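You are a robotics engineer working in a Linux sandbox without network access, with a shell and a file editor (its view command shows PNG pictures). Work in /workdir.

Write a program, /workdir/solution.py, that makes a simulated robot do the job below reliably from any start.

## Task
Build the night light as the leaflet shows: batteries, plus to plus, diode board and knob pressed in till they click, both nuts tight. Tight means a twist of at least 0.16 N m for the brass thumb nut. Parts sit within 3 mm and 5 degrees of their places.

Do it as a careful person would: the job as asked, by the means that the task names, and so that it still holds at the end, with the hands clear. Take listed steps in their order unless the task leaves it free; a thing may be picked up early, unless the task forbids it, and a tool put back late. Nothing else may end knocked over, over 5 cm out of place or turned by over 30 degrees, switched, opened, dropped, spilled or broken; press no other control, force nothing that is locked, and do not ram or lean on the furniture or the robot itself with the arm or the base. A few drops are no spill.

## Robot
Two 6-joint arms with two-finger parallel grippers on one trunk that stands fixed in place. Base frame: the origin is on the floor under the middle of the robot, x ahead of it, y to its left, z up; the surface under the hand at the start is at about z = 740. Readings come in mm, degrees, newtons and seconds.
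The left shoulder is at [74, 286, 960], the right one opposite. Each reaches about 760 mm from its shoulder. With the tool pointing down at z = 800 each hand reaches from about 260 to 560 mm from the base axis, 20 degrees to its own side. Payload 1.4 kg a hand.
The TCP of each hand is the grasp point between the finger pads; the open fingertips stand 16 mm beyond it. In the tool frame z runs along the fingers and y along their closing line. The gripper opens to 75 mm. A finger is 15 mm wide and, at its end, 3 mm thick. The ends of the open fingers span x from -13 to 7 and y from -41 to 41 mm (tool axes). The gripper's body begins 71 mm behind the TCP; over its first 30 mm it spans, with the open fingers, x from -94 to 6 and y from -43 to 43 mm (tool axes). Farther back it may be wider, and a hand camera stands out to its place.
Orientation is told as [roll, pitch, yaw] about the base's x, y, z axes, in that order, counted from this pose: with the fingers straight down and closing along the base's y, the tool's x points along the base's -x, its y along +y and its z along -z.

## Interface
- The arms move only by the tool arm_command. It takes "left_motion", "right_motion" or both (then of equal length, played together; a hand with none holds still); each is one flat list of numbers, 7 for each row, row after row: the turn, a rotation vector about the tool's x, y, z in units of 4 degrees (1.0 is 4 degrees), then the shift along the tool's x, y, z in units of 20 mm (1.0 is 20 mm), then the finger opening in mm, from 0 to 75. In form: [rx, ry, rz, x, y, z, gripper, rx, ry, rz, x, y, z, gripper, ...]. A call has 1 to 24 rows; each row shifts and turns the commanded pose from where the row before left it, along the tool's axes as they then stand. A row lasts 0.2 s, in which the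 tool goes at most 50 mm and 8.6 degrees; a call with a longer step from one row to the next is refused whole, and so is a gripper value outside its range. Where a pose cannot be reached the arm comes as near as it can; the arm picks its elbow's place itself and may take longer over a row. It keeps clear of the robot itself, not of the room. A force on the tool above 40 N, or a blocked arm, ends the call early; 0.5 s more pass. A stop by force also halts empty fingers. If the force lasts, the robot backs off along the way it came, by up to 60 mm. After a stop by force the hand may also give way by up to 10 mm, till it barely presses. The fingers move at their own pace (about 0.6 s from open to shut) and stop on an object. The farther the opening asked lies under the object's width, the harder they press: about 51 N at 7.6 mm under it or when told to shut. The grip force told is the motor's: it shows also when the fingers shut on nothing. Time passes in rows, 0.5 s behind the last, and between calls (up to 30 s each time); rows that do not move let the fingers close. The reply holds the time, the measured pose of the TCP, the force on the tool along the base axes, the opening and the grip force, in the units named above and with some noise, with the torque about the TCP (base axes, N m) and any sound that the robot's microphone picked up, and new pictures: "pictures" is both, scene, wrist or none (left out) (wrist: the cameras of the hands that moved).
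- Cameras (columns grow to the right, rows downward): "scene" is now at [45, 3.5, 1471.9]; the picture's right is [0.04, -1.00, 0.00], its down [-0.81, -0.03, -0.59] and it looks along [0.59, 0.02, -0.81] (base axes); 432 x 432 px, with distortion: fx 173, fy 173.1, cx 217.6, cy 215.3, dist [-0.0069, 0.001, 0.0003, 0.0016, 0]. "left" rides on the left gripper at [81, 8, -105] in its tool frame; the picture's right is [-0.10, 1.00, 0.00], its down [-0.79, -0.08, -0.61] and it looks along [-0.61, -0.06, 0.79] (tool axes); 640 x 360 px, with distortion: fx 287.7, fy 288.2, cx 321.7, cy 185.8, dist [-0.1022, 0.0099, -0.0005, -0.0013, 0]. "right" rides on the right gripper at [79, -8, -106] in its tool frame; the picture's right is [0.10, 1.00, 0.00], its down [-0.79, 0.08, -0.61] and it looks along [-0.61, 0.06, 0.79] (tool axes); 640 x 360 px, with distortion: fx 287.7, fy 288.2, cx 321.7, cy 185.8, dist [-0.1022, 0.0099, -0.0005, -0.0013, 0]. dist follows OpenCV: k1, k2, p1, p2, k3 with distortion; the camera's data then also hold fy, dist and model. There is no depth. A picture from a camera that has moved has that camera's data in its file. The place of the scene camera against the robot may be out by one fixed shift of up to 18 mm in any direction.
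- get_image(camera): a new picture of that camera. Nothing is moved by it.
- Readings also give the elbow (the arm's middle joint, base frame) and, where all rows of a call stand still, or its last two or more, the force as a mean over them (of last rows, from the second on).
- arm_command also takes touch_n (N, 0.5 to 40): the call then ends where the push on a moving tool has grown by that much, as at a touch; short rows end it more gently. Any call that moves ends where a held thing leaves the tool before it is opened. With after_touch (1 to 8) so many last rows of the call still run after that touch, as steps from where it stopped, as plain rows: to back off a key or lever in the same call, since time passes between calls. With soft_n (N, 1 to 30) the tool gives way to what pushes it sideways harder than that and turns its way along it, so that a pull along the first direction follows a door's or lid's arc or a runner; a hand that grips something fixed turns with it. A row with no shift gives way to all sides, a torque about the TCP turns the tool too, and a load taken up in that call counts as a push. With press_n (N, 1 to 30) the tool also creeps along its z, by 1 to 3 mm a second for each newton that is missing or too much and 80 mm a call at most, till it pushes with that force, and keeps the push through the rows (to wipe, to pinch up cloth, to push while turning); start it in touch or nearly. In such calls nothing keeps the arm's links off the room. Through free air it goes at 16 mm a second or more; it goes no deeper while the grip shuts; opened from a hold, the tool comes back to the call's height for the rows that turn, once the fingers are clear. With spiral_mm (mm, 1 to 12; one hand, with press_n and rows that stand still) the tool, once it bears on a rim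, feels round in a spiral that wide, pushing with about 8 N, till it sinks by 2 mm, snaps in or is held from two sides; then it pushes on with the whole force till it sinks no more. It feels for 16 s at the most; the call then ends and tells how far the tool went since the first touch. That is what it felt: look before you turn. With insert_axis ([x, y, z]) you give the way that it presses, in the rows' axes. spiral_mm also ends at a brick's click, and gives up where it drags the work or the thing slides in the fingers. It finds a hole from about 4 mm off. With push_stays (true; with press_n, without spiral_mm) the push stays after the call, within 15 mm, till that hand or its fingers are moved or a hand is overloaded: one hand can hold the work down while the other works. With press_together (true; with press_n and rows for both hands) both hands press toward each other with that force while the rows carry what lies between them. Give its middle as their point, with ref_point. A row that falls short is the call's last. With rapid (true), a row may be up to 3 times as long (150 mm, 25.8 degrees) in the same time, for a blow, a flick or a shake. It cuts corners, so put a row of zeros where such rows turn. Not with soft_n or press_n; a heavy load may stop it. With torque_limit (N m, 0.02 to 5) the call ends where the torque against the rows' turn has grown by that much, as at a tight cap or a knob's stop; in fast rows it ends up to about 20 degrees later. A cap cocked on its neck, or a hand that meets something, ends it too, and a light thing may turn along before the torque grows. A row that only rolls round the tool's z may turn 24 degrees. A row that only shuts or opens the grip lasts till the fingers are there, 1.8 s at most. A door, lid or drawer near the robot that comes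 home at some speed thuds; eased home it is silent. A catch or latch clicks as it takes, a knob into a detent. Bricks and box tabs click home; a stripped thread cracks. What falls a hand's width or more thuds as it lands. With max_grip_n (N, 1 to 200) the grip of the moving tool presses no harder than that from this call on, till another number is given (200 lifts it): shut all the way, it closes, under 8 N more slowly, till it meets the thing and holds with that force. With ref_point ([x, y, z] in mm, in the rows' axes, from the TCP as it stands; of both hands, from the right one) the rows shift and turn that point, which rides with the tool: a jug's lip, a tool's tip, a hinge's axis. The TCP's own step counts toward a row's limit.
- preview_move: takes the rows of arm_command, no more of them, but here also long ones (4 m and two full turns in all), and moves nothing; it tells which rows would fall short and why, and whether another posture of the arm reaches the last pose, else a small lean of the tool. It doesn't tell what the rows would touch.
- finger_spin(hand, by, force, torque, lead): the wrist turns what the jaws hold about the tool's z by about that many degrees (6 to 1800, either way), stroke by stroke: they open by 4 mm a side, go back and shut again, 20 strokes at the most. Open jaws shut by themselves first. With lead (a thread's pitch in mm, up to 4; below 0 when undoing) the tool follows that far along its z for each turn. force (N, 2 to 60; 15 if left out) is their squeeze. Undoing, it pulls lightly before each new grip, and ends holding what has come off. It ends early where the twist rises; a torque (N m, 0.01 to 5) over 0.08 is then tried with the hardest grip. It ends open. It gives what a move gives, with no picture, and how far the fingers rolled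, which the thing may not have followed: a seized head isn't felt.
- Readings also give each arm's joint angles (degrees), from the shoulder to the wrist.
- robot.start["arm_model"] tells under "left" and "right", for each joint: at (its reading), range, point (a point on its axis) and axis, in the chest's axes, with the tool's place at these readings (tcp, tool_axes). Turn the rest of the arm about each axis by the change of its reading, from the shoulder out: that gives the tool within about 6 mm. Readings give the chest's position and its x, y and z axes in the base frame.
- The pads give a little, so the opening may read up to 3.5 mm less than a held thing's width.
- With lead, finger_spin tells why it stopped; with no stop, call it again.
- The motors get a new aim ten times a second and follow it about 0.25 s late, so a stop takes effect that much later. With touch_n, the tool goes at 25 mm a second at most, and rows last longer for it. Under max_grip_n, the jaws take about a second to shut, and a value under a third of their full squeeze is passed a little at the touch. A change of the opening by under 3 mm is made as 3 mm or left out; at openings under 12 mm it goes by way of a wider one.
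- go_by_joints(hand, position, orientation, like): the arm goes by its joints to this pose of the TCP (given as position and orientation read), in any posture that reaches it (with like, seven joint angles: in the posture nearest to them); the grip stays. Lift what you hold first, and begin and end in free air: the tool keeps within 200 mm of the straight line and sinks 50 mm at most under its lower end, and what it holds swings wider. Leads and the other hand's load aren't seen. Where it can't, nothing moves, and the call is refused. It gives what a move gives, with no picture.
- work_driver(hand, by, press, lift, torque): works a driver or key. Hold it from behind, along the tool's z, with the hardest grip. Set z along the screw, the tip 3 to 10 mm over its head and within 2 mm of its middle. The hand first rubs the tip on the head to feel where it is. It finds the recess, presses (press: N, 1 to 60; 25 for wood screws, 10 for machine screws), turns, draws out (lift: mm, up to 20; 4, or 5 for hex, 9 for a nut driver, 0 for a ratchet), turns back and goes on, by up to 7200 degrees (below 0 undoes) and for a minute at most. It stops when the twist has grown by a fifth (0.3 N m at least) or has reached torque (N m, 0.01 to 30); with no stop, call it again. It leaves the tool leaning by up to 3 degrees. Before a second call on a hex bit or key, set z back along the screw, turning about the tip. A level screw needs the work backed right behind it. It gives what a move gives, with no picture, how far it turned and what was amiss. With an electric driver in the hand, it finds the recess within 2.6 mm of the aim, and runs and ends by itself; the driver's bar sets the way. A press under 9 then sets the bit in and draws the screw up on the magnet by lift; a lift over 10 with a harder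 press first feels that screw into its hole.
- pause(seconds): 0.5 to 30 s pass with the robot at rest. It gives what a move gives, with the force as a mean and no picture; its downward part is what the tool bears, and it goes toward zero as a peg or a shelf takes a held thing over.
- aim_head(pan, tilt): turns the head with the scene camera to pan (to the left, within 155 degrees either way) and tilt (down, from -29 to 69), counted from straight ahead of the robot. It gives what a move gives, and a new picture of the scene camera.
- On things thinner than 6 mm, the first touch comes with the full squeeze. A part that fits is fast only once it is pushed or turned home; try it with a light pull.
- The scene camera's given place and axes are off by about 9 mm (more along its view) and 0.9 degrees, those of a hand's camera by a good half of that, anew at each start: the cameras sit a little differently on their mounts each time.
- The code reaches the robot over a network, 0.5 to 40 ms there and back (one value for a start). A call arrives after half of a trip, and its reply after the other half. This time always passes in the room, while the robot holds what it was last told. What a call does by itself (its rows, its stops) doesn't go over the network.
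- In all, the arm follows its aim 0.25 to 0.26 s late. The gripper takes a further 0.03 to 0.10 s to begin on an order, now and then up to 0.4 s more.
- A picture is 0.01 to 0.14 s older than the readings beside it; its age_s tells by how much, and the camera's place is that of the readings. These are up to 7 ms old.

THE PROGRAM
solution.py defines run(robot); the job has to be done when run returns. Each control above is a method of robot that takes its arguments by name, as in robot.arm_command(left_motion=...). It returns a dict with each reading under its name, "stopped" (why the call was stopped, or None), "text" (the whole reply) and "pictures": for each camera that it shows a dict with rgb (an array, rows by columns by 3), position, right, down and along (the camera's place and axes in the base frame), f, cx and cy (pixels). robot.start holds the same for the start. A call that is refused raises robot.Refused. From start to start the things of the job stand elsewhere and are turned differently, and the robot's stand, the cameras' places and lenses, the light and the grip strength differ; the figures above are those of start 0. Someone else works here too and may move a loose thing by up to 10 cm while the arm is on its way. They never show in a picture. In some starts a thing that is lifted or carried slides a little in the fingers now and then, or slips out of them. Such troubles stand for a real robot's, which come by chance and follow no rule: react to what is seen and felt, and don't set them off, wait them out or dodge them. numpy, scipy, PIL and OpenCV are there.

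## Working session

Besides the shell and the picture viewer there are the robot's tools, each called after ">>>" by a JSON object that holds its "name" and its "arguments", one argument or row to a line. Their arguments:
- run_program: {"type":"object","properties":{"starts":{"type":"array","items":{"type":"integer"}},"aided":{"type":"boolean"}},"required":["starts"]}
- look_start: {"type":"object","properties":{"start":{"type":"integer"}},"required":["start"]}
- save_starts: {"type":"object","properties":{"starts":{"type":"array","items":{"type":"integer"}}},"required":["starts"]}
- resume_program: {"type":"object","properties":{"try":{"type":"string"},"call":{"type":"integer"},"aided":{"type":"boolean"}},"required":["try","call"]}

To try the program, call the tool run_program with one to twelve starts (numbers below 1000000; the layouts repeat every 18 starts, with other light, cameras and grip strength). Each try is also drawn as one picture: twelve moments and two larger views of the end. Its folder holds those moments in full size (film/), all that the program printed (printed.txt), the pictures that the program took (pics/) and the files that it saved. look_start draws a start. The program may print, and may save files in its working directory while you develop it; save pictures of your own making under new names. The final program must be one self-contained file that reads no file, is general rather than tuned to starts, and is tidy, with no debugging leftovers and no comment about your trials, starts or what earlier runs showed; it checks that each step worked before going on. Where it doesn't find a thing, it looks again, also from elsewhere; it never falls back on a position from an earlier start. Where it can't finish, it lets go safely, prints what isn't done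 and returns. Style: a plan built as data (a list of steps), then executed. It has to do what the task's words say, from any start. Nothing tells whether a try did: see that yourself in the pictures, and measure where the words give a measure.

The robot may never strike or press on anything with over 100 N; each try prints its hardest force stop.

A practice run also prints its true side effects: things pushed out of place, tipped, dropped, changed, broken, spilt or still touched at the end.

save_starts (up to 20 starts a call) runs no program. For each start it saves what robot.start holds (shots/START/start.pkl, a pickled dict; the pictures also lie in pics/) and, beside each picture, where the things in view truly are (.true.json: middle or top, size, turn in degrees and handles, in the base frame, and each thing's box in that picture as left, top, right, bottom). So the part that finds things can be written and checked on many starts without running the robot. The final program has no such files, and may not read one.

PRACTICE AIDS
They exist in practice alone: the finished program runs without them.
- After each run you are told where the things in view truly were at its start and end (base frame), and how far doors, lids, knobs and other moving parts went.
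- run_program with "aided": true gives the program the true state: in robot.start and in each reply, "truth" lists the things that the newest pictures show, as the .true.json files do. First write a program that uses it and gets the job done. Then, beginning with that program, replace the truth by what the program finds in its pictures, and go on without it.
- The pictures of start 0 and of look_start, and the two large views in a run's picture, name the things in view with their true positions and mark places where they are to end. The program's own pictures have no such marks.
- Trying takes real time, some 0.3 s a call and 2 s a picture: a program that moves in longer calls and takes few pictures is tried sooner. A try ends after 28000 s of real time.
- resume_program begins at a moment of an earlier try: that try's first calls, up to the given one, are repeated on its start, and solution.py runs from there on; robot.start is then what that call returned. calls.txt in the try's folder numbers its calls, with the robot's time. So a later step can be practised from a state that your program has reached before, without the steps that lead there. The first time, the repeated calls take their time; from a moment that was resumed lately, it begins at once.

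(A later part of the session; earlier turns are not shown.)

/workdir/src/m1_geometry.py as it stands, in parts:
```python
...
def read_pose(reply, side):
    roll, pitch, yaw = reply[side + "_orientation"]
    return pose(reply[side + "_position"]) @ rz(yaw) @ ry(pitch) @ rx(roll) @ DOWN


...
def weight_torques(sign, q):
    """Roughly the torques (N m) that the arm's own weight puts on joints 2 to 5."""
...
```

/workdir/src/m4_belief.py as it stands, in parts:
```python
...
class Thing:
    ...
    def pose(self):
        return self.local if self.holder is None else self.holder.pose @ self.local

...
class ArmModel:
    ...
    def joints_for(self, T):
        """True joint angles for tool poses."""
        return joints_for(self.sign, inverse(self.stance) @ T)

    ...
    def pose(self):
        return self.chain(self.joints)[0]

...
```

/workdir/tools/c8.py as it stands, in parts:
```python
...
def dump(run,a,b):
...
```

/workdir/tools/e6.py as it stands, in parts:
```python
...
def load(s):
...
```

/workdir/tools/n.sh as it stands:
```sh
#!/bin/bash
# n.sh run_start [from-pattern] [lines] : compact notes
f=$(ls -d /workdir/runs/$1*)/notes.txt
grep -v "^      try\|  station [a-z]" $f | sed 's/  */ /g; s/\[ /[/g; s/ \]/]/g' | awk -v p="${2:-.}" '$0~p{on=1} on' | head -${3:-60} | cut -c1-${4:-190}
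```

```bash
cd /workdir; cat > tools/g4.py <<'E'
from core import *
out=pickle.load(open('/tmp/nudges.pkl','rb'))
print(len(out))
for n,sd,c,d,k,dr,fr,b in out[:70]: print(n,sd,'want',c[3:],'got',d,'kick',k[3:],'droop',dr[1:5], b[1:4].round(0))
E
python3 tools/g4.py | sed 's/  */ /g'
```

```text
44
48 l want [-0.08 -0.32 -0.17] got [-0.03 -0.18 0.19 -0.67 -0.14 -0.1 ] kick [1.65 1.72 1.42] droop [-0.69 0.79 -0.42 -0.22] [43. 87. 53.]
49 l want [ 0.45 -0.31 -0.15] got [-0.05 0. 0.01 0.23 -0.38 -0.11] kick [1.65 1.96 1.51] droop [-0.69 0.79 -0.42 -0.22] [43. 87. 52.]
50 l want [ 0.36 -0.04 -0.16] got [ 0.05 0.04 -0.1 0.26 -0.09 0. ] kick [1.94 1.86 1.57] droop [-0.69 0.79 -0.42 -0.22] [43. 87. 52.]
51 l want [ 0.28 0.15 -0.12] got [ 0.03 -0.07 0.12 0.38 0.03 -0.15] kick [2.07 1.72 1.78] droop [-0.69 0.79 -0.42 -0.22] [43. 87. 52.]
52 l want [-0.18 0.19 -0.04] got [-0.06 -0. 0.04 -0.41 -0.02 -0.08] kick [1.26 1.88 1.74] droop [-0.69 0.79 -0.42 -0.22] [43. 87. 53.]
54 l want [-0. 0.17 0.07] got [ 0.01 0.03 -0.05 0.07 0.1 0.2 ] kick [0.96 2.16 1.42] droop [-0.69 0.79 -0.42 -0.22] [43. 87. 52.]
55 l want [-0.02 0.15 -0. ] got [ 0.05 -0.03 0.12 -0.11 0.2 0.06] kick [0.96 2.25 1.68] droop [-0.69 0.79 -0.42 -0.22] [43. 87. 52.]
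56 l want [-0. 0.19 -0.01] got [ 0.02 -0.02 0.04 -0.03 0.1 0.02] kick [0.96 2.2 1.68] droop [-0.69 0.79 -0.42 -0.22] [43. 87. 52.]
57 l want [-0.02 0.18 -0.02] got [-0.03 -0.02 0.2 0.02 0.11 -0.06] kick [0.96 2.31 1.68] droop [-0.69 0.79 -0.42 -0.22] [43. 87. 52.]
58 l want [-0.22 0.01 0.01] got [ 0.02 0.05 0.11 -0.17 -0. 0.02] kick [0.96 2.39 1.26] droop [-0.69 0.79 -0.42 -0.22] [43. 87. 52.]
59 l want [-0.17 0.06 0.01] got [-0.03 -0.04 0.09 -0.16 0.09 -0.01] kick [1.02 2.39 1.26] droop [-0.69 0.79 -0.42 -0.22] [43. 87. 52.]
60 l want [-0.1 -0.1 -0.01] got [-0.12 -0.01 0. -0.06 -0.2 -0.11] kick [1.03 1.79 1.68] droop [-0.69 0.79 -0.42 -0.22] [43. 87. 52.]
62 l want [-0.14 -0.2 -0.03] got [-0.03 0.04 -0.05 0.01 -0.1 0.06] kick [1.08 1.67 1.68] droop [-0.69 0.79 -0.42 -0.22] [43. 87. 52.]
63 l want [-0.09 -0.23 -0.12] got [ 0.07 -0.03 0.17 -0.49 -0.12 -0.16] kick [1.27 1.8 1.68] droop [-0.69 0.79 -0.42 -0.22] [43. 87. 52.]
64 l want [ 0.23 -0.01 0.04] got [0.12 0.01 0.09 0.14 0.01 0.26] kick [1.94 1.94 1.26] droop [-0.69 0.79 -0.42 -0.22] [43. 88. 51.]
87 r want [-0.4 0.47 0.2 ] got [ 0.06 0.65 0.3 -1. 0.3 0.41] kick [1.65 1.72 1.42] droop [-0.51 -0.34 0.36 0.14] [70. 35. 49.]
88 r want [0.4 0.5 0.02] got [ 0.02 -0.1 0.27 0.13 0.14 0. ] kick [1.65 1.94 1.14] droop [-0.51 -0.34 0.36 0.14] [71. 36. 48.]
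89 r want [0.17 0.42 0.01] got [ 0. 0.32 -0.2 -0.33 0.08 0.01] kick [1.98 2.27 1.14] droop [-0.51 -0.34 0.36 0.14] [71. 36. 48.]
90 r want [0.55 0.34 0. ] got [-0.03 -0.24 0.53 -0.39 -0.02 -0.02] kick [2.3 2.59 1.14] droop [-0.51 -0.34 0.36 0.14] [71. 36. 48.]
91 r want [0.6 0.26 0.03] got [-0. 0.03 -0.04 0.11 0.01 -0. ] kick [2.63 2.92 1.14] droop [-0.51 -0.34 0.36 0.14] [71. 36. 47.]
92 r want [0.59 0.25 0.03] got [ 0.05 -0.21 0.39 -0.3 0.11 0.05] kick [2.95 3.02 1.14] droop [-0.51 -0.34 0.36 0.14] [71. 36. 47.]
93 r want [ 0.56 0.29 -0.01] got [ 0. -0.08 0.15 -0.08 0. 0. ] kick [2.95 3.02 1.42] droop [-0.51 -0.34 0.36 0.14] [70. 37. 47.]
94 r want [ 0.53 0.29 -0.02] got [ 0.08 -0.02 0.08 -0.07 0.09 -0.02] kick [2.95 3.02 1.42] droop [-0.51 -0.34 0.36 0.14] [70. 37. 47.]
96 r want [ 0.63 -0.01 -0.04] got [ 0.07 -0.39 0.75 -0.37 0.03 0.07] kick [2.95 1.72 1.42] droop [-0.51 -0.34 0.36 0.14] [70. 37. 47.]
97 r want [ 0.45 0.19 -0.11] got [-0.06 -0.34 0.07 0.18 -0.04 -0.05] kick [2.95 3.02 1.56] droop [-0.51 -0.34 0.36 0.14] [70. 38. 47.]
98 r want [ 0.31 0.05 -0.06] got [-0.01 0.02 0.18 0.06 0.49 -0.29] kick [2.95 3.02 1.63] droop [-0.51 -0.34 0.36 0.14] [70. 38. 47.]
99 r want [ 0.13 -0.46 0.07] got [-0.02 0.19 -0.4 0.22 -0.12 0.16] kick [2.95 1.72 1.14] droop [-0.51 -0.34 0.36 0.14] [70. 38. 47.]
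100 r want [ 0.25 -0.46 0. ] got [ 0.02 0.23 -0.47 0.35 0.02 0.01] kick [2.83 2.05 1.02] droop [-0.51 -0.34 0.36 0.14] [70. 38. 47.]
101 r want [ 0.25 -0.41 -0.01] got [-0.05 -0.22 0.85 -0.89 -0.45 -0.03] kick [2.71 2.38 1.33] droop [-0.51 -0.34 0.36 0.14] [70. 37. 47.]
102 r want [ 0.38 -0.26 0.02] got [ 0.01 0.08 -0.15 -0.03 0.04 0.1 ] kick [2.95 2.33 1.02] droop [-0.51 -0.34 0.36 0.14] [70. 38. 46.]
103 r want [ 0.49 -0.26 -0.03] got [0. 0. 0. 0. 0. 0.] kick [2.95 2.66 1.33] droop [-0.51 -0.34 0.36 0.14] [70. 38. 46.]
105 r want [ 0.53 -0.02 -0.03] got [-0.05 -0.52 -0.01 0.13 -0.06 -0.03] kick [2.95 2.98 1.33] droop [-0.51 -0.34 0.36 0.14] [70. 38. 46.]
106 r want [ 0.47 -0.12 -0. ] got [ 0.01 -0.08 -0.25 1.18 -0.51 -0.03] kick [2.95 2.98 1.33] droop [-0.51 -0.34 0.36 0.14] [69. 38. 47.]
107 r want [-0.64 0.43 0.01] got [ 0.07 -0.06 0.05 -0.06 0.78 -0.02] kick [1.26 2.63 1.02] droop [-0.51 -0.34 0.36 0.14] [69. 38. 48.]
108 r want [-0.61 0.1 0.04] got [-0.01 0.19 0.07 -0.19 0.23 0.26] kick [1.59 2.24 1.02] droop [-0.51 -0.34 0.36 0.14] [69. 38. 48.]
109 r want [-0.48 -0.15 -0.18] got [ 0.02 0.04 -0.04 0.01 -0.08 -0.17] kick [1.91 2.59 1.33] droop [-0.51 -0.34 0.36 0.14] [69. 38. 48.]
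110 r want [-0.45 -0.02 -0.12] got [ 0.03 0.12 0.25 -0.57 0.05 -0.05] kick [2.24 2.69 1.35] droop [-0.51 -0.34 0.36 0.14] [70. 38. 48.]
130 r want [-0.02 -0.1 0.19] got [ 0.02 -0.16 -0.17 0.18 -0.33 0.02] kick [2.08 2.69 0.73] droop [-0.21 -0.53 0.18 0.21] [62. 53. 60.]
132 r want [0.13 0.15 0.2 ] got [-0.04 -0.05 0.01 0.2 0.23 0.06] kick [2.56 2.06 0.94] droop [-0.21 -0.53 0.18 0.21] [62. 53. 60.]
134 r want [-0.07 -0.2 0.12] got [-0.02 0.09 -0.17 -0.18 -0.25 -0.02] kick [2.08 2.39 1.12] droop [-0.21 -0.53 0.18 0.21] [62. 53. 61.]
135 r want [ 0.09 -0.15 0.12] got [-0. -0.11 -0.11 0.46 -0.26 0.09] kick [2.47 2.33 1.3 ] droop [-0.21 -0.53 0.18 0.21] [62. 53. 60.]
136 r want [-0.18 0.05 0.07] got [ 0.03 0. -0.06 0.02 0.21 0.13] kick [1.94 1.95 1.34] droop [-0.21 -0.53 0.18 0.21] [62. 52. 61.]
137 r want [-0.16 0.06 0.05] got [-0.03 0.01 -0.14 -0.4 0.13 0.08] kick [2.2 1.74 1.26] droop [-0.21 -0.53 0.18 0.21] [62. 52. 61.]
138 r want [ 0.12 -0.08 -0.06] got [-0. -0.01 -0.01 0.24 -0.08 -0.11] kick [2.08 2.2 1.43] droop [-0.21 -0.53 0.18 0.21] [62. 52. 60.]
```

```bash
cd /workdir; cat > tools/g5.py <<'E'
from core import *
L=pickle.load(open('runs/029_start22/log.pkl','rb'))
print(L[90][2]['text'])
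print({k:v for k,v in L[90][2].items() if k not in('text','pictures','truth')})
for i in range(86,111):
    n,kw,r=L[i]
    if n=='get_image': continue
    q=joints_for(-1,read_pose(r,'right')); j=np.array(r['right_joint angles']); 
    ql=joints_for(1,read_pose(r,'left')); jl=np.array(r['left_joint angles'])
    print(i,q,j, ql, jl)
E
python3 tools/g5.py | sed 's/  */ /g'
```

```text
time_s: 210.7
left_position: [267.6, 412.3, 952.7]
left_orientation: [-0.4, 2.0, 32.2]
left_ft_force: [1.8, 0.5, 0.4]
left_torque: [-0.05, -0.06, -0.03]
left_opening: 17.9
left_grip_force: 0.0
left_joint angles: [-29.3, 3.9, 0.0, 107.1, 70.9, 89.5, 2.9]
left_elbow: [93.0, 319.0, 1222.9]
right_position: [421.0, 161.2, 797.6]
right_orientation: [1.8, -26.0, 57.2]
right_ft_force: [3.9, 4.3, 2.3]
right_torque: [-0.1, 0.09, -0.06]
right_opening: 13.1
right_grip_force: 53.6
right_joint angles: [51.1, 70.8, 0.0, 36.2, 47.4, 85.6, -5.5]
right_elbow: [229.0, -90.0, 1047.0]
right joints allow a turn about the tool's z of: [120.0, -110.0]
chest position: [0.2, 0.1, 960.0]
chest axes: [[1.0, 0.0, 0.0], [0.0, 1.0, 0.0], [0.0, 0.0, 1.0]]
head pan, tilt: [12.1, 53.1]
{'stopped': None, 'time_s': 210.7, 'left_position': [267.6, 412.3, 952.7], 'left_orientation': [-0.4, 2.0, 32.2], 'left_ft_force': [1.8, 0.5, 0.4], 'left_torque': [-0.05, -0.06, -0.03], 'left_opening': 17.9, 'left_grip_force': 0.0, 'left_joint angles': [-29.3, 3.9, 0.0, 107.1, 70.9, 89.5, 2.9], 'left_elbow': [93.0, 319.0, 1222.9], 'right_position': [421.0, 161.2, 797.6], 'right_orientation': [1.8, -26.0, 57.2], 'right_ft_force': [3.9, 4.3, 2.3], 'right_torque': [-0.1, 0.09, -0.06], 'right_opening': 13.1, 'right_grip_force': 53.6, 'right_joint angles': [51.1, 70.8, 0.0, 36.2, 47.4, 85.6, -5.5], 'right_elbow': [229.0, -90.0, 1047.0], "right joints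 allow a turn about the tool's z of": [120.0, -110.0], 'chest position': [0.2, 0.1, 960.0], 'chest axes': [[1.0, 0.0, 0.0], [0.0, 1.0, 0.0], [0.0, 0.0, 1.0]], 'head pan, tilt': [12.1, 53.1]}
87 [51.11 70.7 35.76 47.85 85.34 -5.49] [51.1 70.6 0. 35.9 47.8 85.3 -5.5] [-29.3 3.96 107.1 70.92 89.5 2.9 ] [-29.3 4. 0. 107.1 70.9 89.5 2.9]
88 [51.12 70.6 36.03 47.98 85.48 -5.49] [51.1 70.6 0. 35.9 48.1 85.5 -5.5] [-29.31 3.94 107.12 70.91 89.5 2.89] [-29.3 4. 0. 107.1 70.9 89.5 2.9]
89 [51.13 70.92 35.83 47.65 85.56 -5.48] [51.1 70.9 0. 35.9 47.6 85.6 -5.5] [-29.32 3.92 107.14 70.91 89.5 2.88] [-29.3 3.9 0. 107.1 70.9 89.5 2.9]
90 [51.09 70.68 36.36 47.27 85.54 -5.5 ] [51.1 70.8 0. 36.2 47.4 85.6 -5.5] [-29.3 3.91 107.15 70.91 89.5 2.9 ] [-29.3 3.9 0. 107.1 70.9 89.5 2.9]
91 [51.09 70.71 36.31 47.38 85.54 -5.51] [51.1 70.6 0. 36.5 47.3 85.6 -5.5] [-29.31 3.89 107.17 70.91 89.5 2.89] [-29.3 3.9 0. 107.1 70.9 89.5 2.9]
92 [51.14 70.5 36.71 47.08 85.66 -5.46] [51.2 70.5 0. 36.7 47.1 85.6 -5.5] [-29.32 3.88 107.19 70.91 89.5 2.88] [-29.3 3.9 0. 107.1 70.9 89.5 2.9]
93 [51.14 70.42 36.86 47. 85.66 -5.46] [51.1 70.3 0. 37. 46.9 85.6 -5.5] [-29.32 3.88 107.19 70.91 89.5 2.88] [-29.3 3.9 0. 107.2 70.9 89.5 2.9]
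94 [51.22 70.4 36.94 46.93 85.75 -5.48] [51.2 70.4 0. 36.8 47. 85.8 -5.5] [-29.27 3.86 107.21 70.91 89.6 2.92] [-29.3 3.9 0. 107.2 70.9 89.6 2.9]
96 [51.29 70.02 37.69 46.57 85.78 -5.41] [51.3 70. 0. 37.7 46.6 85.7 -5.5] [-29.28 3.84 107.23 70.91 89.6 2.91] [-29.3 3.9 0. 107.2 70.9 89.6 2.9]
97 [51.23 69.67 37.76 46.75 85.74 -5.46] [51.2 69.6 0. 38. 46.6 85.7 -5.5] [-29.28 3.84 107.23 70.91 89.6 2.91] [-29.3 3.9 0. 107.2 70.9 89.6 2.9]
98 [51.22 69.69 37.94 46.81 86.23 -5.75] [51.2 69.7 0. 37.8 46.9 86.2 -5.7] [-29.29 3.82 107.25 70.91 89.6 2.9 ] [-29.3 3.9 0. 107.2 70.9 89.6 2.9]
99 [51.2 69.88 37.54 47.03 86.11 -5.59] [51.2 70. 0. 37.3 47.2 86.1 -5.6] [-29.3 3.8 107.27 70.91 89.6 2.89] [-29.3 3.9 0. 107.2 70.9 89.6 2.9]
100 [51.22 70.11 37.07 47.37 86.13 -5.58] [51.2 70. 0. 37.3 47.2 86.1 -5.6] [-29.3 3.8 107.27 70.91 89.6 2.89] [-29.3 3.9 0. 107.2 70.9 89.6 2.9]
101 [51.17 69.89 37.92 46.48 85.68 -5.61] [51.2 69.7 0. 38.3 46.3 85.7 -5.6] [-29.31 3.79 107.29 70.91 89.6 2.88] [-29.3 3.9 0. 107.2 70.9 89.6 2.9]
102 [51.18 69.97 37.77 46.45 85.72 -5.51] [51.2 69.9 0. 37.8 46.5 85.7 -5.5] [-29.32 3.88 107.21 70.99 89.59 2.88] [-29.3 3.8 0. 107.2 70.9 89.6 2.9]
103 [51.18 69.97 37.77 46.45 85.72 -5.51] [51.2 69.9 0. 37.9 46.4 85.7 -5.5] [-29.33 3.86 107.23 70.99 89.6 2.87] [-29.3 3.8 0. 107.3 70.9 89.6 2.9]
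105 [51.13 69.45 37.76 46.58 85.66 -5.54] [51.1 69.3 0. 38.1 46.3 85.7 -5.5] [-29.34 3.86 107.23 70.99 89.59 2.95] [-29.3 3.8 0. 107.3 70.9 89.6 2.9]
106 [51.14 69.37 37.51 47.76 85.14 -5.57] [51.1 69.3 0. 37.5 47.8 85.1 -5.6] [-29.35 3.84 107.25 70.99 89.59 2.94] [-29.3 3.8 0. 107.3 71. 89.6 2.9]
107 [51.21 69.3 37.57 47.7 85.93 -5.59] [51.2 69.5 0. 37.2 47.9 85.9 -5.6] [-29.34 3.83 107.26 70.99 89.59 2.96] [-29.3 3.8 0. 107.3 71. 89.6 2.9]
108 [51.2 69.5 37.64 47.5 86.16 -5.33] [51.2 69.6 0. 37.4 47.7 86.1 -5.4] [-29.35 3.81 107.28 70.99 89.59 2.95] [-29.3 3.8 0. 107.3 71. 89.6 2.9]
109 [51.22 69.54 37.6 47.51 86.08 -5.49] [51.2 69.6 0. 37.4 47.7 86.1 -5.5] [-29.35 3.81 107.28 70.99 89.59 2.95] [-29.3 3.8 0. 107.3 71. 89.6 2.9]
110 [51.25 69.66 37.85 46.94 86.13 -5.55] [51.2 69.6 0. 37.9 46.9 86.1 -5.5] [-29.35 3.81 107.28 70.99 89.59 2.95] [-29.3 3.8 0. 107.3 71. 89.6 2.9]
```

```bash
cd /workdir; tools/n.sh 029_start22 "second battery" 40; cat > tools/g6.py <<'E'
from core import *
def commands(run):
    L=pickle.load(open(glob.glob('/workdir/runs/'+run+'*')[0]+'/log.pkl','rb')); cmd={}; out={}
    for i,(n,kw,r) in enumerate(L):
        if isinstance(r,str) or n=='get_image': continue
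        if n=='go_by_joints':
            s=kw['hand']; cmd[s]=read_pose({s+'_position':kw['position'],s+'_orientation':kw['orientation']},s); out[i]=(s,[joints_for(1 if s=='left' else -1,cmd[s])],r,kw)
        if n=='arm_command':
            s='left' if 'left_motion' in kw else 'right'; rows=np.reshape(kw[s+'_motion'],(-1,7)); Q=[]
            for w in rows: cmd[s]=cmd[s]@pose(w[3:6]*20,w[:3]*4); Q.append(joints_for(1 if s=='left' else -1,cmd[s]))
            if r['stopped']: cmd[s]=read_pose(r,s)
            out[i]=(s,Q,r,kw)
    return out
def jr(r,s): return np.array(r[s+'_joint angles'])[[0,1,3,4,5,6]]
if __name__=='__main__':
    C=commands(sys.argv[1]); last=None
    for i in range(int(sys.argv[2]),int(sys.argv[3])):
        if i in C:
            s,Q,r,kw=C[i]; q=jr(r,s)
            if last is not None: print(i,len(Q),'first-q',(Q[0]-last).round(1),'last-q',(Q[-1]-q).round(1),'got',(q-last).round(1),r[s+'_ft_force'])
            last=q
E
python3 tools/g6.py 029_start22 82 112 | sed 's/  */ /g'
```

```text
== second battery, plus to plus try 0 call 72 t 168
 station 237 [399.1 76.71 743.04 -0. -0.01 -119.95] [40.04 40.04]
 battery: right cost 7.2 final True gap 8.0 tool [-8.83 -0. 14.18 31.26 -0. 177.27] goal [420.08 136.18 768.24 -0. -0.01 -119.95]
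 [75] battery True 0.96/71/1.5 slip 0 
 [76] battery True 0.93/67/1.7 slip 0 
 steer 0 miss 0.88 [0. 0. 0. 0.03 -0.27 0.]
 grasp err [0.3 -1. 0.71 0.2 -0.09 -0.09]
 [80] battery True 0.93/41/3.4 slip 0 
 in hand [-0.34 -0.08 -0.89 -0.11 0.49 -0.19] 13.1 [0.7, -0.9, -2.6]
 [82] base True 0.93/152/2.9 slip 0 
 [82] battery True 0.91/41/3.2 slip 0 
 [86] base True 0.94/165/2.7 slip 0 
 [86] battery True 0.93/42/3.6 slip 0 
 steer 7 miss 2.58 [0. -0.61 0. 0.53 0.29 -0.02]
 [95] base True 0.97/175/1.6 slip 0 
 [95] battery True 0.76/32/4.1 slip 0 
 steer 7 miss 2.39 [0. -0.5 0. 0.49 -0.26 -0.03]
 [104] base True 0.96/173/1.2 slip 0 
 [104] battery True 0.73/33/4.6 slip 0 
 steer 6 miss 0.18 [0. -0.21 0. -0.02 0.01 -0.07]
 hover [0.83 -0.33 8.31] -1.9948641592359309
 sunk [0.36 -0.27 6.] -4.3017938358337915 [-0.9, -1.3, -0.3]
 landed 0 [0.36 -0.27 6.] -4.3017938358337915 TRUE [-62.1 -10.45 33.] yaw 0.0 tilt 4 base [399.0, 76.0, 769.0] -120.0
 press 4 [2.5, 3.3, 4.6] [424.27 146.6 782.69] []
 press 8 [1.1, 3.3, 10.1] [423.65 146.52 778.86] ['heard: snap']
 [118] base True 0.92/166/0.8 slip 0 
 [118] battery True 0.83/55/1.0 slip 0 
 left [-0.16 0.15 0.18] 0.04096064891068588 TRUE [-61.6 -11.31 26.] yaw 0.0 tilt 4 base [399.0, 76.0, 769.0] -120.0
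== diode board try 0 call 118 t 238
 station 237 [400.38 78.89 743.23 -0.01 -0.01 -119.76] [35.19 35.19]
 diode board: right cost 0.0 final True gap 8.0 tool [-1.5 0. 18.8 0. -0. 180.] goal [380.53 44.17 757.79 -0.01 -0.01 -119.76]
 [120] diode board True 1.00/156/1.4 slip 0 
 [121] diode board True 1.00/156/1.3 slip 0 
 steer 0 miss 0.16 [0. 0. 0. 0.04 -0. 0.]
 grasp err [-0.16 0.18 -0.69 -0.18 -0.22 0.03]
 [125] diode board True 0.97/116/1.7 slip 0 
 in hand [0.14 0.14 0.89 0.48 0.19 -0.01] 41.6 [0.7, 0.0, -3.1]
 [127] base True 0.94/106/0.8 slip 0 
 [127] diode board True 1.00/119/1.6 slip 0 
 [129] base True 0.98/128/1.9 slip 0 
83 3 first-q [-0.9 1.3 -1.5 -2.2 0.1 1.4] last-q [-0.7 1.4 -0.5 -0.5 1.1 0.7] got [-0.3 0.4 -1.2 -2.7 0.5 0.8] [-3.1, -6.0, -0.9]
84 4 first-q [-0.6 1.3 1.1 2. -1.3 -0.9] last-q [-0.6 0.8 0.8 1.3 -0.9 -0.7] got [-0.1 1. 0.8 1.2 -0.5 -0.5] [4.4, 6.0, 5.1]
85 3 first-q [-0.6 -0.8 -0.3 0. -0.4 -0.8] last-q [-0.5 -1.7 -1.8 -0.6 -0.1 -0.5] got [-0.1 -0.8 0.5 -0.6 0.3 -0.4] [-1.1, -0.3, -1.2]
87 2 first-q [-0.2 -0.6 -0.3 -2.1 2.6 1.9] last-q [-0.3 -1.1 -0.8 1.4 -0.1 -0.3] got [ 0.1 0.5 0.5 -1.1 0.2 0.4] [3.9, 4.9, -1.2]
88 2 first-q [-0.2 -0.4 -0.5 2.8 3. 0.2] last-q [-0.2 -0.4 -0.5 0.1 -0. 0.2] got [0. 0. 0. 0.3 0.2 0. ] [2.0, 2.1, 0.5]
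89 2 first-q [-0.2 -0.5 -0.2 2.5 3.1 0.2] last-q [-0.2 -0.8 -0.2 0.7 0. 0.2] got [ 0. 0.3 0. -0.5 0.1 0. ] [4.4, 4.7, 2.7]
90 2 first-q [-0.2 -0.5 -0.4 3.7 3.3 0.2] last-q [-0.2 -0.4 -0.7 0.6 0.1 0.2] got [ 0. -0.1 0.3 -0.2 0. 0. ] [3.9, 4.3, 2.3]
91 2 first-q [-0.3 -0.6 -0.2 3.9 3.5 0.1] last-q [-0.3 -0.4 -0.5 0.3 0.1 0.1] got [ 0. -0.2 0.3 -0.1 0. 0. ] [2.2, 3.3, 0.5]
92 2 first-q [-0.3 -0.4 -0.5 4.5 3.6 0.1] last-q [-0.4 -0.3 -0.7 0.6 0.1 0.1] got [ 0.1 -0.1 0.2 -0.2 0. 0. ] [4.2, 5.7, 2.1]
93 2 first-q [-0.3 -0.5 -0.3 4.3 3.7 0.2] last-q [-0.2 -0.3 -0.6 0.5 0.2 0.2] got [-0.1 -0.2 0.3 -0.2 0. 0. ] [2.9, 3.5, -0.2]
94 2 first-q [-0.2 -0.4 -0.5 4.4 3.7 0.2] last-q [-0.3 -0.5 -0.3 0.4 -0. 0.2] got [ 0.1 0.1 -0.2 0.1 0.2 0. ] [4.0, 3.7, 2.8]
96 2 first-q [-0.2 -0.5 -0.2 4.3 0.1 -1.3] last-q [-0.3 -0.1 -1.1 0.7 0.2 0.2] got [ 0.1 -0.4 0.9 -0.4 -0.1 0. ] [1.6, 0.9, -1.2]
97 2 first-q [-0.3 -0.5 -0.3 4.1 3.6 -1.5] last-q [-0.2 -0.1 -0.6 0.3 0.2 0.2] got [-0.1 -0.4 0.3 0. 0. 0. ] [-4.5, -5.2, -1.2]
98 2 first-q [-0.2 -0.4 -0.6 4. 3.3 -1.6] last-q [-0.2 -0.5 -0.4 0.2 -0.3 0.4] got [ 0. 0.1 -0.2 0.3 0.5 -0.2] [-1.7, -2.6, -0.7]
99 2 first-q [-0.2 -0.5 -0.2 3.5 -2.4 1.4] last-q [-0.2 -0.8 0.3 -0. 0.3 -0. ] got [ 0. 0.3 -0.5 0.3 -0.1 0.1] [2.6, 3.2, 0.3]
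100 2 first-q [-0.2 -0.6 -0.1 3.5 -2.7 0.2] last-q [-0.2 -0.6 -0.1 0.2 0.2 0.2] got [0. 0. 0. 0. 0. 0.] [2.3, 3.1, 0.3]
101 2 first-q [-0.2 -0.4 -0.6 3.7 -3. 0.2] last-q [-0.2 -0.1 -1.6 1.4 0.6 0.2] got [ 0. -0.3 1. -0.9 -0.4 0. ] [-0.8, -1.0, -2.1]
102 2 first-q [-0.3 -0.3 -0.7 4.2 -2.7 0.1] last-q [-0.3 -0.5 -0.2 0.3 0.1 0. ] got [ 0. 0.2 -0.5 0.2 0. 0.1] [2.8, 3.1, -0.9]
103 2 first-q [-0.3 -0.4 -0.4 4.1 -3. 0.1] last-q [-0.3 -0.4 -0.5 0.4 0.2 0.1] got [ 0. 0. 0.1 -0.1 0. 0. ] [2.3, 4.0, 0.8]
105 2 first-q [-0.3 -0.4 -0.5 4.3 0.2 0.1] last-q [-0.2 0.2 -0.7 0.5 0.2 0.1] got [-0.1 -0.6 0.2 -0.1 0. 0. ] [-4.1, -4.1, 0.0]
106 2 first-q [-0.2 -0.4 -0.7 4.4 -3.1 0.1] last-q [-0.2 -0.4 -0.1 -0.9 0.7 0.2] got [ 0. 0. -0.6 1.5 -0.6 -0.1] [-0.6, -1.4, -0.2]
107 2 first-q [-0.2 -0.4 -0.3 -2. 3.6 0.2] last-q [-0.3 -0.6 -0. 0.2 -0.6 0.2] got [ 0.1 0.2 -0.3 0.1 0.8 0. ] [0.3, 1.6, -1.8]
108 2 first-q [-0.2 -0.7 0. -2.5 2.6 1.2] last-q [-0.2 -0.8 -0.2 0.4 -0. -0. ] got [ 0. 0.1 0.2 -0.2 0.2 0.2] [1.5, 3.8, -0.4]
109 2 first-q [-0.2 -0.6 -0.1 -2.6 -2.7 -1.4] last-q [-0.2 -0.6 -0.1 0.2 0.2 0.3] got [ 0. 0. 0. 0. 0. -0.1] [2.0, 3.5, 1.1]
110 2 first-q [-0.2 -0.6 -0.1 -2.9 0.1 -1.4] last-q [-0.2 -0.6 -0.6 1. 0.1 0.2] got [ 0. 0. 0.5 -0.8 0. 0. ] [3.6, 4.5, 1.3]
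111 5 first-q [-0.2 0.6 -0.4 0.4 0.2 0.1] last-q [-0.2 1.2 -1. 1.1 0.4 0.1] got [ 0. 0. 0.6 -0.7 -0.2 0. ] [-0.9, -1.3, -0.3]
```

```bash
cd /workdir; cat > tools/g7.py <<'E'
from g6 import *
rows=[]
for run in ['029_start22','029_start27','029_start89','029_start20']:
    C=commands(run); last={}; lc={}
    for i,(s,Q,r,kw) in C.items():
        q=jr(r,s); Q=np.array(Q)
        if s in last and len(Q)>=3 and not r['stopped'] and not kw.get('rapid') and 'out of reach' not in r['text'] and np.isfinite(Q).all() and r[s+'_position'][2]>812:
            d=Q[-1]-Q[-3]; d2=Q[-1]-Q[max(-5,-len(Q))]
            rows.append((run[-2:]+s[0],q,Q[-1]-q,np.where((abs(d)>1)&(d*d2>0)&(abs(q-last[s])>2),np.sign(d),0),weight_torques(1 if s=='left' else -1,q),r[s+'_opening']))
        last[s]=q
pickle.dump(rows,open('/tmp/rows.pkl','wb'))
for key in sorted({r[0] for r in rows}):
    R=[r for r in rows if r[0]==key]; print(key,len(R))
    for j in range(6):
        S=[r for r in R if r[3][j]]
        g=np.array([r[4][j-1] if 1<=j<=4 else 0 for r in S]); w=np.array([r[3][j] for r in S]); e=np.array([r[2][j] for r in S])
        A=np.c_[np.ones(len(S)),w,g,w*abs(g)] if 1<=j<=3 else np.c_[np.ones(len(S)),w]
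        c=np.linalg.lstsq(A,e,rcond=None)[0]; res=e-A@c; c0=np.linalg.lstsq(A[:,:2],e,rcond=None)[0]
        print('  J',j+1,len(S),c,'sd %.2f'%res.std(),'plain',c0,'sd %.2f'%(e-A[:,:2]@c0).std(),'g',np.percentile(g,[5,95]))
E
python3 tools/g7.py | sed 's/  */ /g'
```

```text
20l 42
 J 1 28 [-0.07 0.3 ] sd 0.20 plain [-0.07 0.3 ] sd 0.20 g [0. 0.]
 J 2 21 [ 0.08 1.31 -0.01 -0.01] sd 0.62 plain [-0.03 1.21] sd 0.62 g [ 3.98 11.88]
 J 3 24 [-6.49 17.49 1.45 -3.74] sd 2.19 plain [0.54 0.34] sd 2.24 g [4.41 4.77]
 J 4 7 [ -3.03 7.63 349.18 -370.52] sd 2.23 plain [-1.3 0.27] sd 2.53 g [0. 0.31]
numpy/_core/_methods.py:222: RuntimeWarning: Degrees of freedom <= 0 for slice
  ret = _var(a, axis=axis, dtype=dtype, out=out, ddof=ddof,
numpy/_core/_methods.py:180: RuntimeWarning: invalid value encountered in divide
  arrmean = um.true_divide(arrmean, div, out=arrmean,
numpy/_core/_methods.py:214: RuntimeWarning: invalid value encountered in scalar divide
  ret = ret.dtype.type(ret / rcount)
Traceback (most recent call last):
  File "/workdir/tools/g7.py", line 19, in <module>
    print('  J',j+1,len(S),c,'sd %.2f'%res.std(),'plain',c0,'sd %.2f'%(e-A[:,:2]@c0).std(),'g',np.percentile(g,[5,95]))
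                                                                                               ~~~~~~~~~~~~~^^^^^^^^^^
IndexError: index -1 is out of bounds for axis 0 with size 0
```

```bash
cd /workdir; cat > tools/g7.py <<'E'
from g6 import *
rows=[]
for run in sys.argv[1:]:
    C=commands(run); last={}; lc={}
    for i,(s,Q,r,kw) in C.items():
        q=jr(r,s); Q=np.array(Q)
        if s in last and len(Q)>=3 and not r['stopped'] and not kw.get('rapid') and 'out of reach' not in r['text'] and np.isfinite(Q).all() and r[s+'_position'][2]>812:
            d=Q[-1]-Q[-3]; d2=Q[-1]-Q[max(-5,-len(Q))]
            rows.append((run[-2:]+s[0],q,Q[-1]-q,np.where((abs(d)>.8)&(d*d2>0)&(abs(q-last[s])>2),np.sign(d),0),weight_torques(1 if s=='left' else -1,q),r[s+'_opening'],i))
        last[s]=q
for key in sorted({r[0] for r in rows}):
    R=[r for r in rows if r[0]==key]; print(key,len(R))
    for j in range(1,4):
      for w in (1,-1):
        S=sorted([r for r in R if r[3][j]==w],key=lambda r:r[1][2])
        print('  J',j+1,w,' '.join('%.0f:%.1f'%(r[1][2],r[2][j]) for r in S[::1+len(S)//22]))
E
python3 tools/g7.py 029_start27 029_start89 029_start22| sed 's/  */ /g'
```

```text
22l 188
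 J 2 1 38:0.1 47:1.1 47:1.4 59:1.2 69:0.8 69:0.6 70:0.9 70:1.2 88:0.4 88:0.7 88:1.3 89:0.9 89:0.9 126:0.2
 J 2 -1 48:-3.2 59:-3.2 60:-2.7 60:-3.0 107:-1.2 107:-1.4 108:-1.0 108:-0.5 108:-0.8 109:-1.4 109:-0.9 110:-1.0 110:-0.8 112:-1.9 113:-1.8 113:-1.7 113:-2.0 114:-1.2 121:-1.5 122:-2.0 122:-1.6 122:-1.2
 J 3 1 45:3.0 45:2.0 48:2.3 60:1.4 60:1.6 107:0.8 108:0.7 108:-0.2 109:1.1 109:0.5 110:0.2 113:0.3 113:0.6 114:0.8 121:0.5 122:0.6 122:0.3
 J 3 -1 29:1.6 38:1.5 39:-0.1 40:-1.4 47:-0.6 47:-0.8 59:-0.6 69:-1.0 69:-0.7 70:-1.2 70:-1.7 73:-0.3 73:-1.1 73:-1.0 73:-0.4 88:-0.7 88:-0.6 88:-1.3 89:-1.3 92:-1.0
 J 4 1 29:0.1 69:1.3 69:1.5 69:1.5 69:1.3 69:1.3 70:1.5 70:1.2 70:2.0 73:0.9 92:1.6
 J 4 -1 38:-2.1 59:-1.5 60:-0.8 60:-0.7 89:-1.1 107:-0.2 108:-0.3 108:-0.5 108:0.2 109:-0.3 109:-0.1 110:-0.7 110:-0.1 126:-0.8
22r 160
 J 2 1 30:2.7 52:1.2 73:1.2 76:0.9 76:1.1 76:1.2 76:1.0 77:1.2 77:1.2 77:1.3 78:1.6 94:0.9 95:1.0 95:1.0 95:1.2 95:1.1 95:1.2 95:1.1 95:1.0
 J 2 -1 109:-0.8 111:-1.6 111:-1.7 112:-2.0 112:-2.1 112:-2.6 113:-2.4 113:-1.7 113:-1.7 115:-0.8 116:-1.4 116:-1.1 116:-0.8 117:-0.8 125:-0.9 125:-0.7 125:-0.6 126:-0.7
 J 3 1 108:1.3 110:1.0 111:1.1 111:2.2 112:2.0 112:1.4 113:2.2 113:0.8 113:1.6 113:1.5 116:1.0 116:0.9 116:1.0 117:1.0 125:0.9 125:0.9 125:1.0 126:0.8 129:0.4
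 J 3 -1 30:-4.5 73:-1.2 76:-1.0 76:-1.1 77:-1.5 78:-2.1 81:-0.1 81:-0.1 81:-0.5 82:-1.1 95:-1.1 95:-1.3 95:-1.8 95:-1.5
 J 4 1 34:1.2 73:1.3
 J 4 -1 34:-0.5 108:-1.7 111:-1.6 111:-1.3 112:-1.2 112:-1.5 112:-1.5 113:-1.6 113:-1.1 113:-1.3 116:-1.3
27l 49
 J 2 1 29:3.1 52:1.0 70:0.2 71:0.5 73:1.5 83:1.4 87:1.3 116:1.3
 J 2 -1 66:-2.4 88:-2.2 106:-1.8 107:-1.6 108:-1.5 109:-1.4 110:-0.9 113:-1.7 113:-1.7 114:-1.4
 J 3 1 35:0.2 66:1.0 83:0.0 83:0.3 83:0.7 88:0.9 88:0.6 106:1.7 107:1.3 108:1.2 109:0.2 110:-0.1 113:1.6 113:1.7 114:1.0 116:1.2
 J 3 -1 29:-3.9 49:-2.6 52:-0.1 70:0.4 71:-0.2 71:-2.3 73:-1.6 87:-1.1
 J 4 1 29:2.3 49:1.8 70:0.5 71:0.7 73:1.3 83:0.6 83:0.8 87:0.9
 J 4 -1 35:-1.0 83:-0.7 83:-1.3 83:-1.4 84:-1.2 85:-1.4 88:-1.2 108:-1.2 109:-1.0 110:-0.8 116:-1.5
27r 57
 J 2 1 24:0.5 25:1.4 25:0.3 32:2.3 36:1.8 36:2.0 56:1.6 62:2.1 69:1.7 69:1.5 73:1.1 105:1.4 105:0.9
 J 2 -1 37:-2.2 38:-2.3 38:-2.4 39:-2.0 44:-1.6 45:-1.8 46:-1.4 77:-1.7 106:-1.5 106:-0.6 106:-0.7 107:-1.5 107:-1.1 108:-1.3 109:-1.6 112:-0.6 112:-0.9 114:-1.0
 J 3 1 37:0.8 38:-0.6 38:-0.5 39:0.1 44:0.2 45:-0.3 46:-0.2 105:1.1 105:0.4 105:1.0 106:0.5 106:0.4 107:1.2 107:1.1 108:1.2 109:1.3 112:1.0 112:0.6 114:1.1
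 J 3 -1 21:2.9 24:1.8 24:0.8 25:0.8 36:-1.3 36:-1.5 56:-1.2 62:-2.6 69:-1.4 69:-1.5 73:-0.9
 J 4 1 21:-0.3 24:-0.1 24:1.2 25:0.8 36:1.1 36:1.1 45:1.4 46:1.1 62:1.9 69:0.9 69:1.0 73:0.6 104:1.8 106:0.8 106:1.1
 J 4 -1 25:-2.4 32:-0.6 38:-1.2 38:-1.0 39:-1.1 46:-0.6 105:-1.5 105:-1.3 106:-1.7 107:-1.0 107:-1.2 109:-1.3
89l 168
 J 2 1 64:0.9 70:-0.0 70:0.2 71:0.3 72:0.3 72:0.5 72:0.4 72:0.8 72:0.5 74:1.7 82:1.2 90:0.2 90:-0.1 90:0.1 91:0.2 91:0.1 91:0.4 91:0.2 92:0.6
 J 2 -1 107:-1.6 109:-2.2 109:-1.8 109:-1.7 109:-2.6 110:-1.7 111:-1.8 111:-1.6 111:-1.7 112:-1.9 114:-1.1 114:-1.7 114:-1.8 115:-1.6 123:-2.2 124:-1.5 124:-1.3 124:-1.1
 J 3 1 64:0.5 65:0.3 107:0.8 109:1.8 109:1.4 109:0.9 109:1.6 110:0.7 111:1.0 111:0.9 111:1.2 112:0.8 114:0.6 114:1.0 114:0.2 115:0.1 123:1.1 124:0.6 124:-0.1 124:-0.2
 J 3 -1 70:-0.4 71:-0.6 72:-1.3 72:-1.5 74:-2.3 75:0.4 75:0.4 75:-0.2 76:0.0 90:-0.3 90:-0.8 91:-1.4 91:-1.3
 J 4 1 64:1.0 64:1.1 70:1.6 70:1.6 71:1.2 72:1.9 72:2.0 72:2.1 72:2.0 72:1.9 74:1.8 82:0.9
 J 4 -1 64:-1.5 65:-1.0 65:-1.0 109:-0.8 109:-0.5 109:-1.2 109:-0.1 110:0.3 111:-0.2 111:0.3 111:-0.3 112:0.4
89r 200
 J 2 1 24:1.4 51:0.5 52:0.8 53:1.8 54:1.4 54:1.3 54:1.7 69:0.6 70:1.2 70:1.4 71:1.9 76:1.6 89:1.1 90:1.2 90:1.1 90:1.3 100:1.0
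 J 2 -1 52:-2.1 81:-2.1 82:-2.0 90:-1.7 92:-1.5 106:-1.4 107:-1.4 107:-1.3 108:-1.3 108:-1.5 108:-2.0 110:-1.4 110:-1.6 112:-1.0 113:-1.0 114:-0.5 122:-1.0 122:-1.6 123:-0.4
 J 3 1 32:0.3 81:1.1 82:-0.2 90:0.1 92:-1.0 106:0.9 106:-0.2 107:0.9 107:0.2 108:0.0 108:1.1 109:0.2 110:-0.0 110:-0.2 113:0.7 113:-0.8 115:0.8 122:-0.6 122:0.2 125:0.6
 J 3 -1 24:0.7 49:-2.2 52:0.2 52:-1.2 53:-2.8 54:-3.2 54:-1.7 68:-1.4 70:-1.1 70:-2.4 70:-3.5 72:-0.6 73:-1.8 73:-0.7 74:-1.5 74:-3.1 89:-1.0 89:-2.9 90:-3.3 90:-1.7
 J 4 1 27:0.9 51:1.6 52:2.6 53:2.2 54:1.6 54:2.6 54:1.5 69:1.3 70:2.3 70:2.5 71:2.3 100:2.3
 J 4 -1 32:-1.0 81:-1.0 81:0.1 82:-0.1 96:-2.3 100:-2.1 107:-1.5 107:-0.3 108:-0.3 108:-1.8 108:-0.7 110:-1.2 110:-0.2 110:0.5 125:-1.3
```

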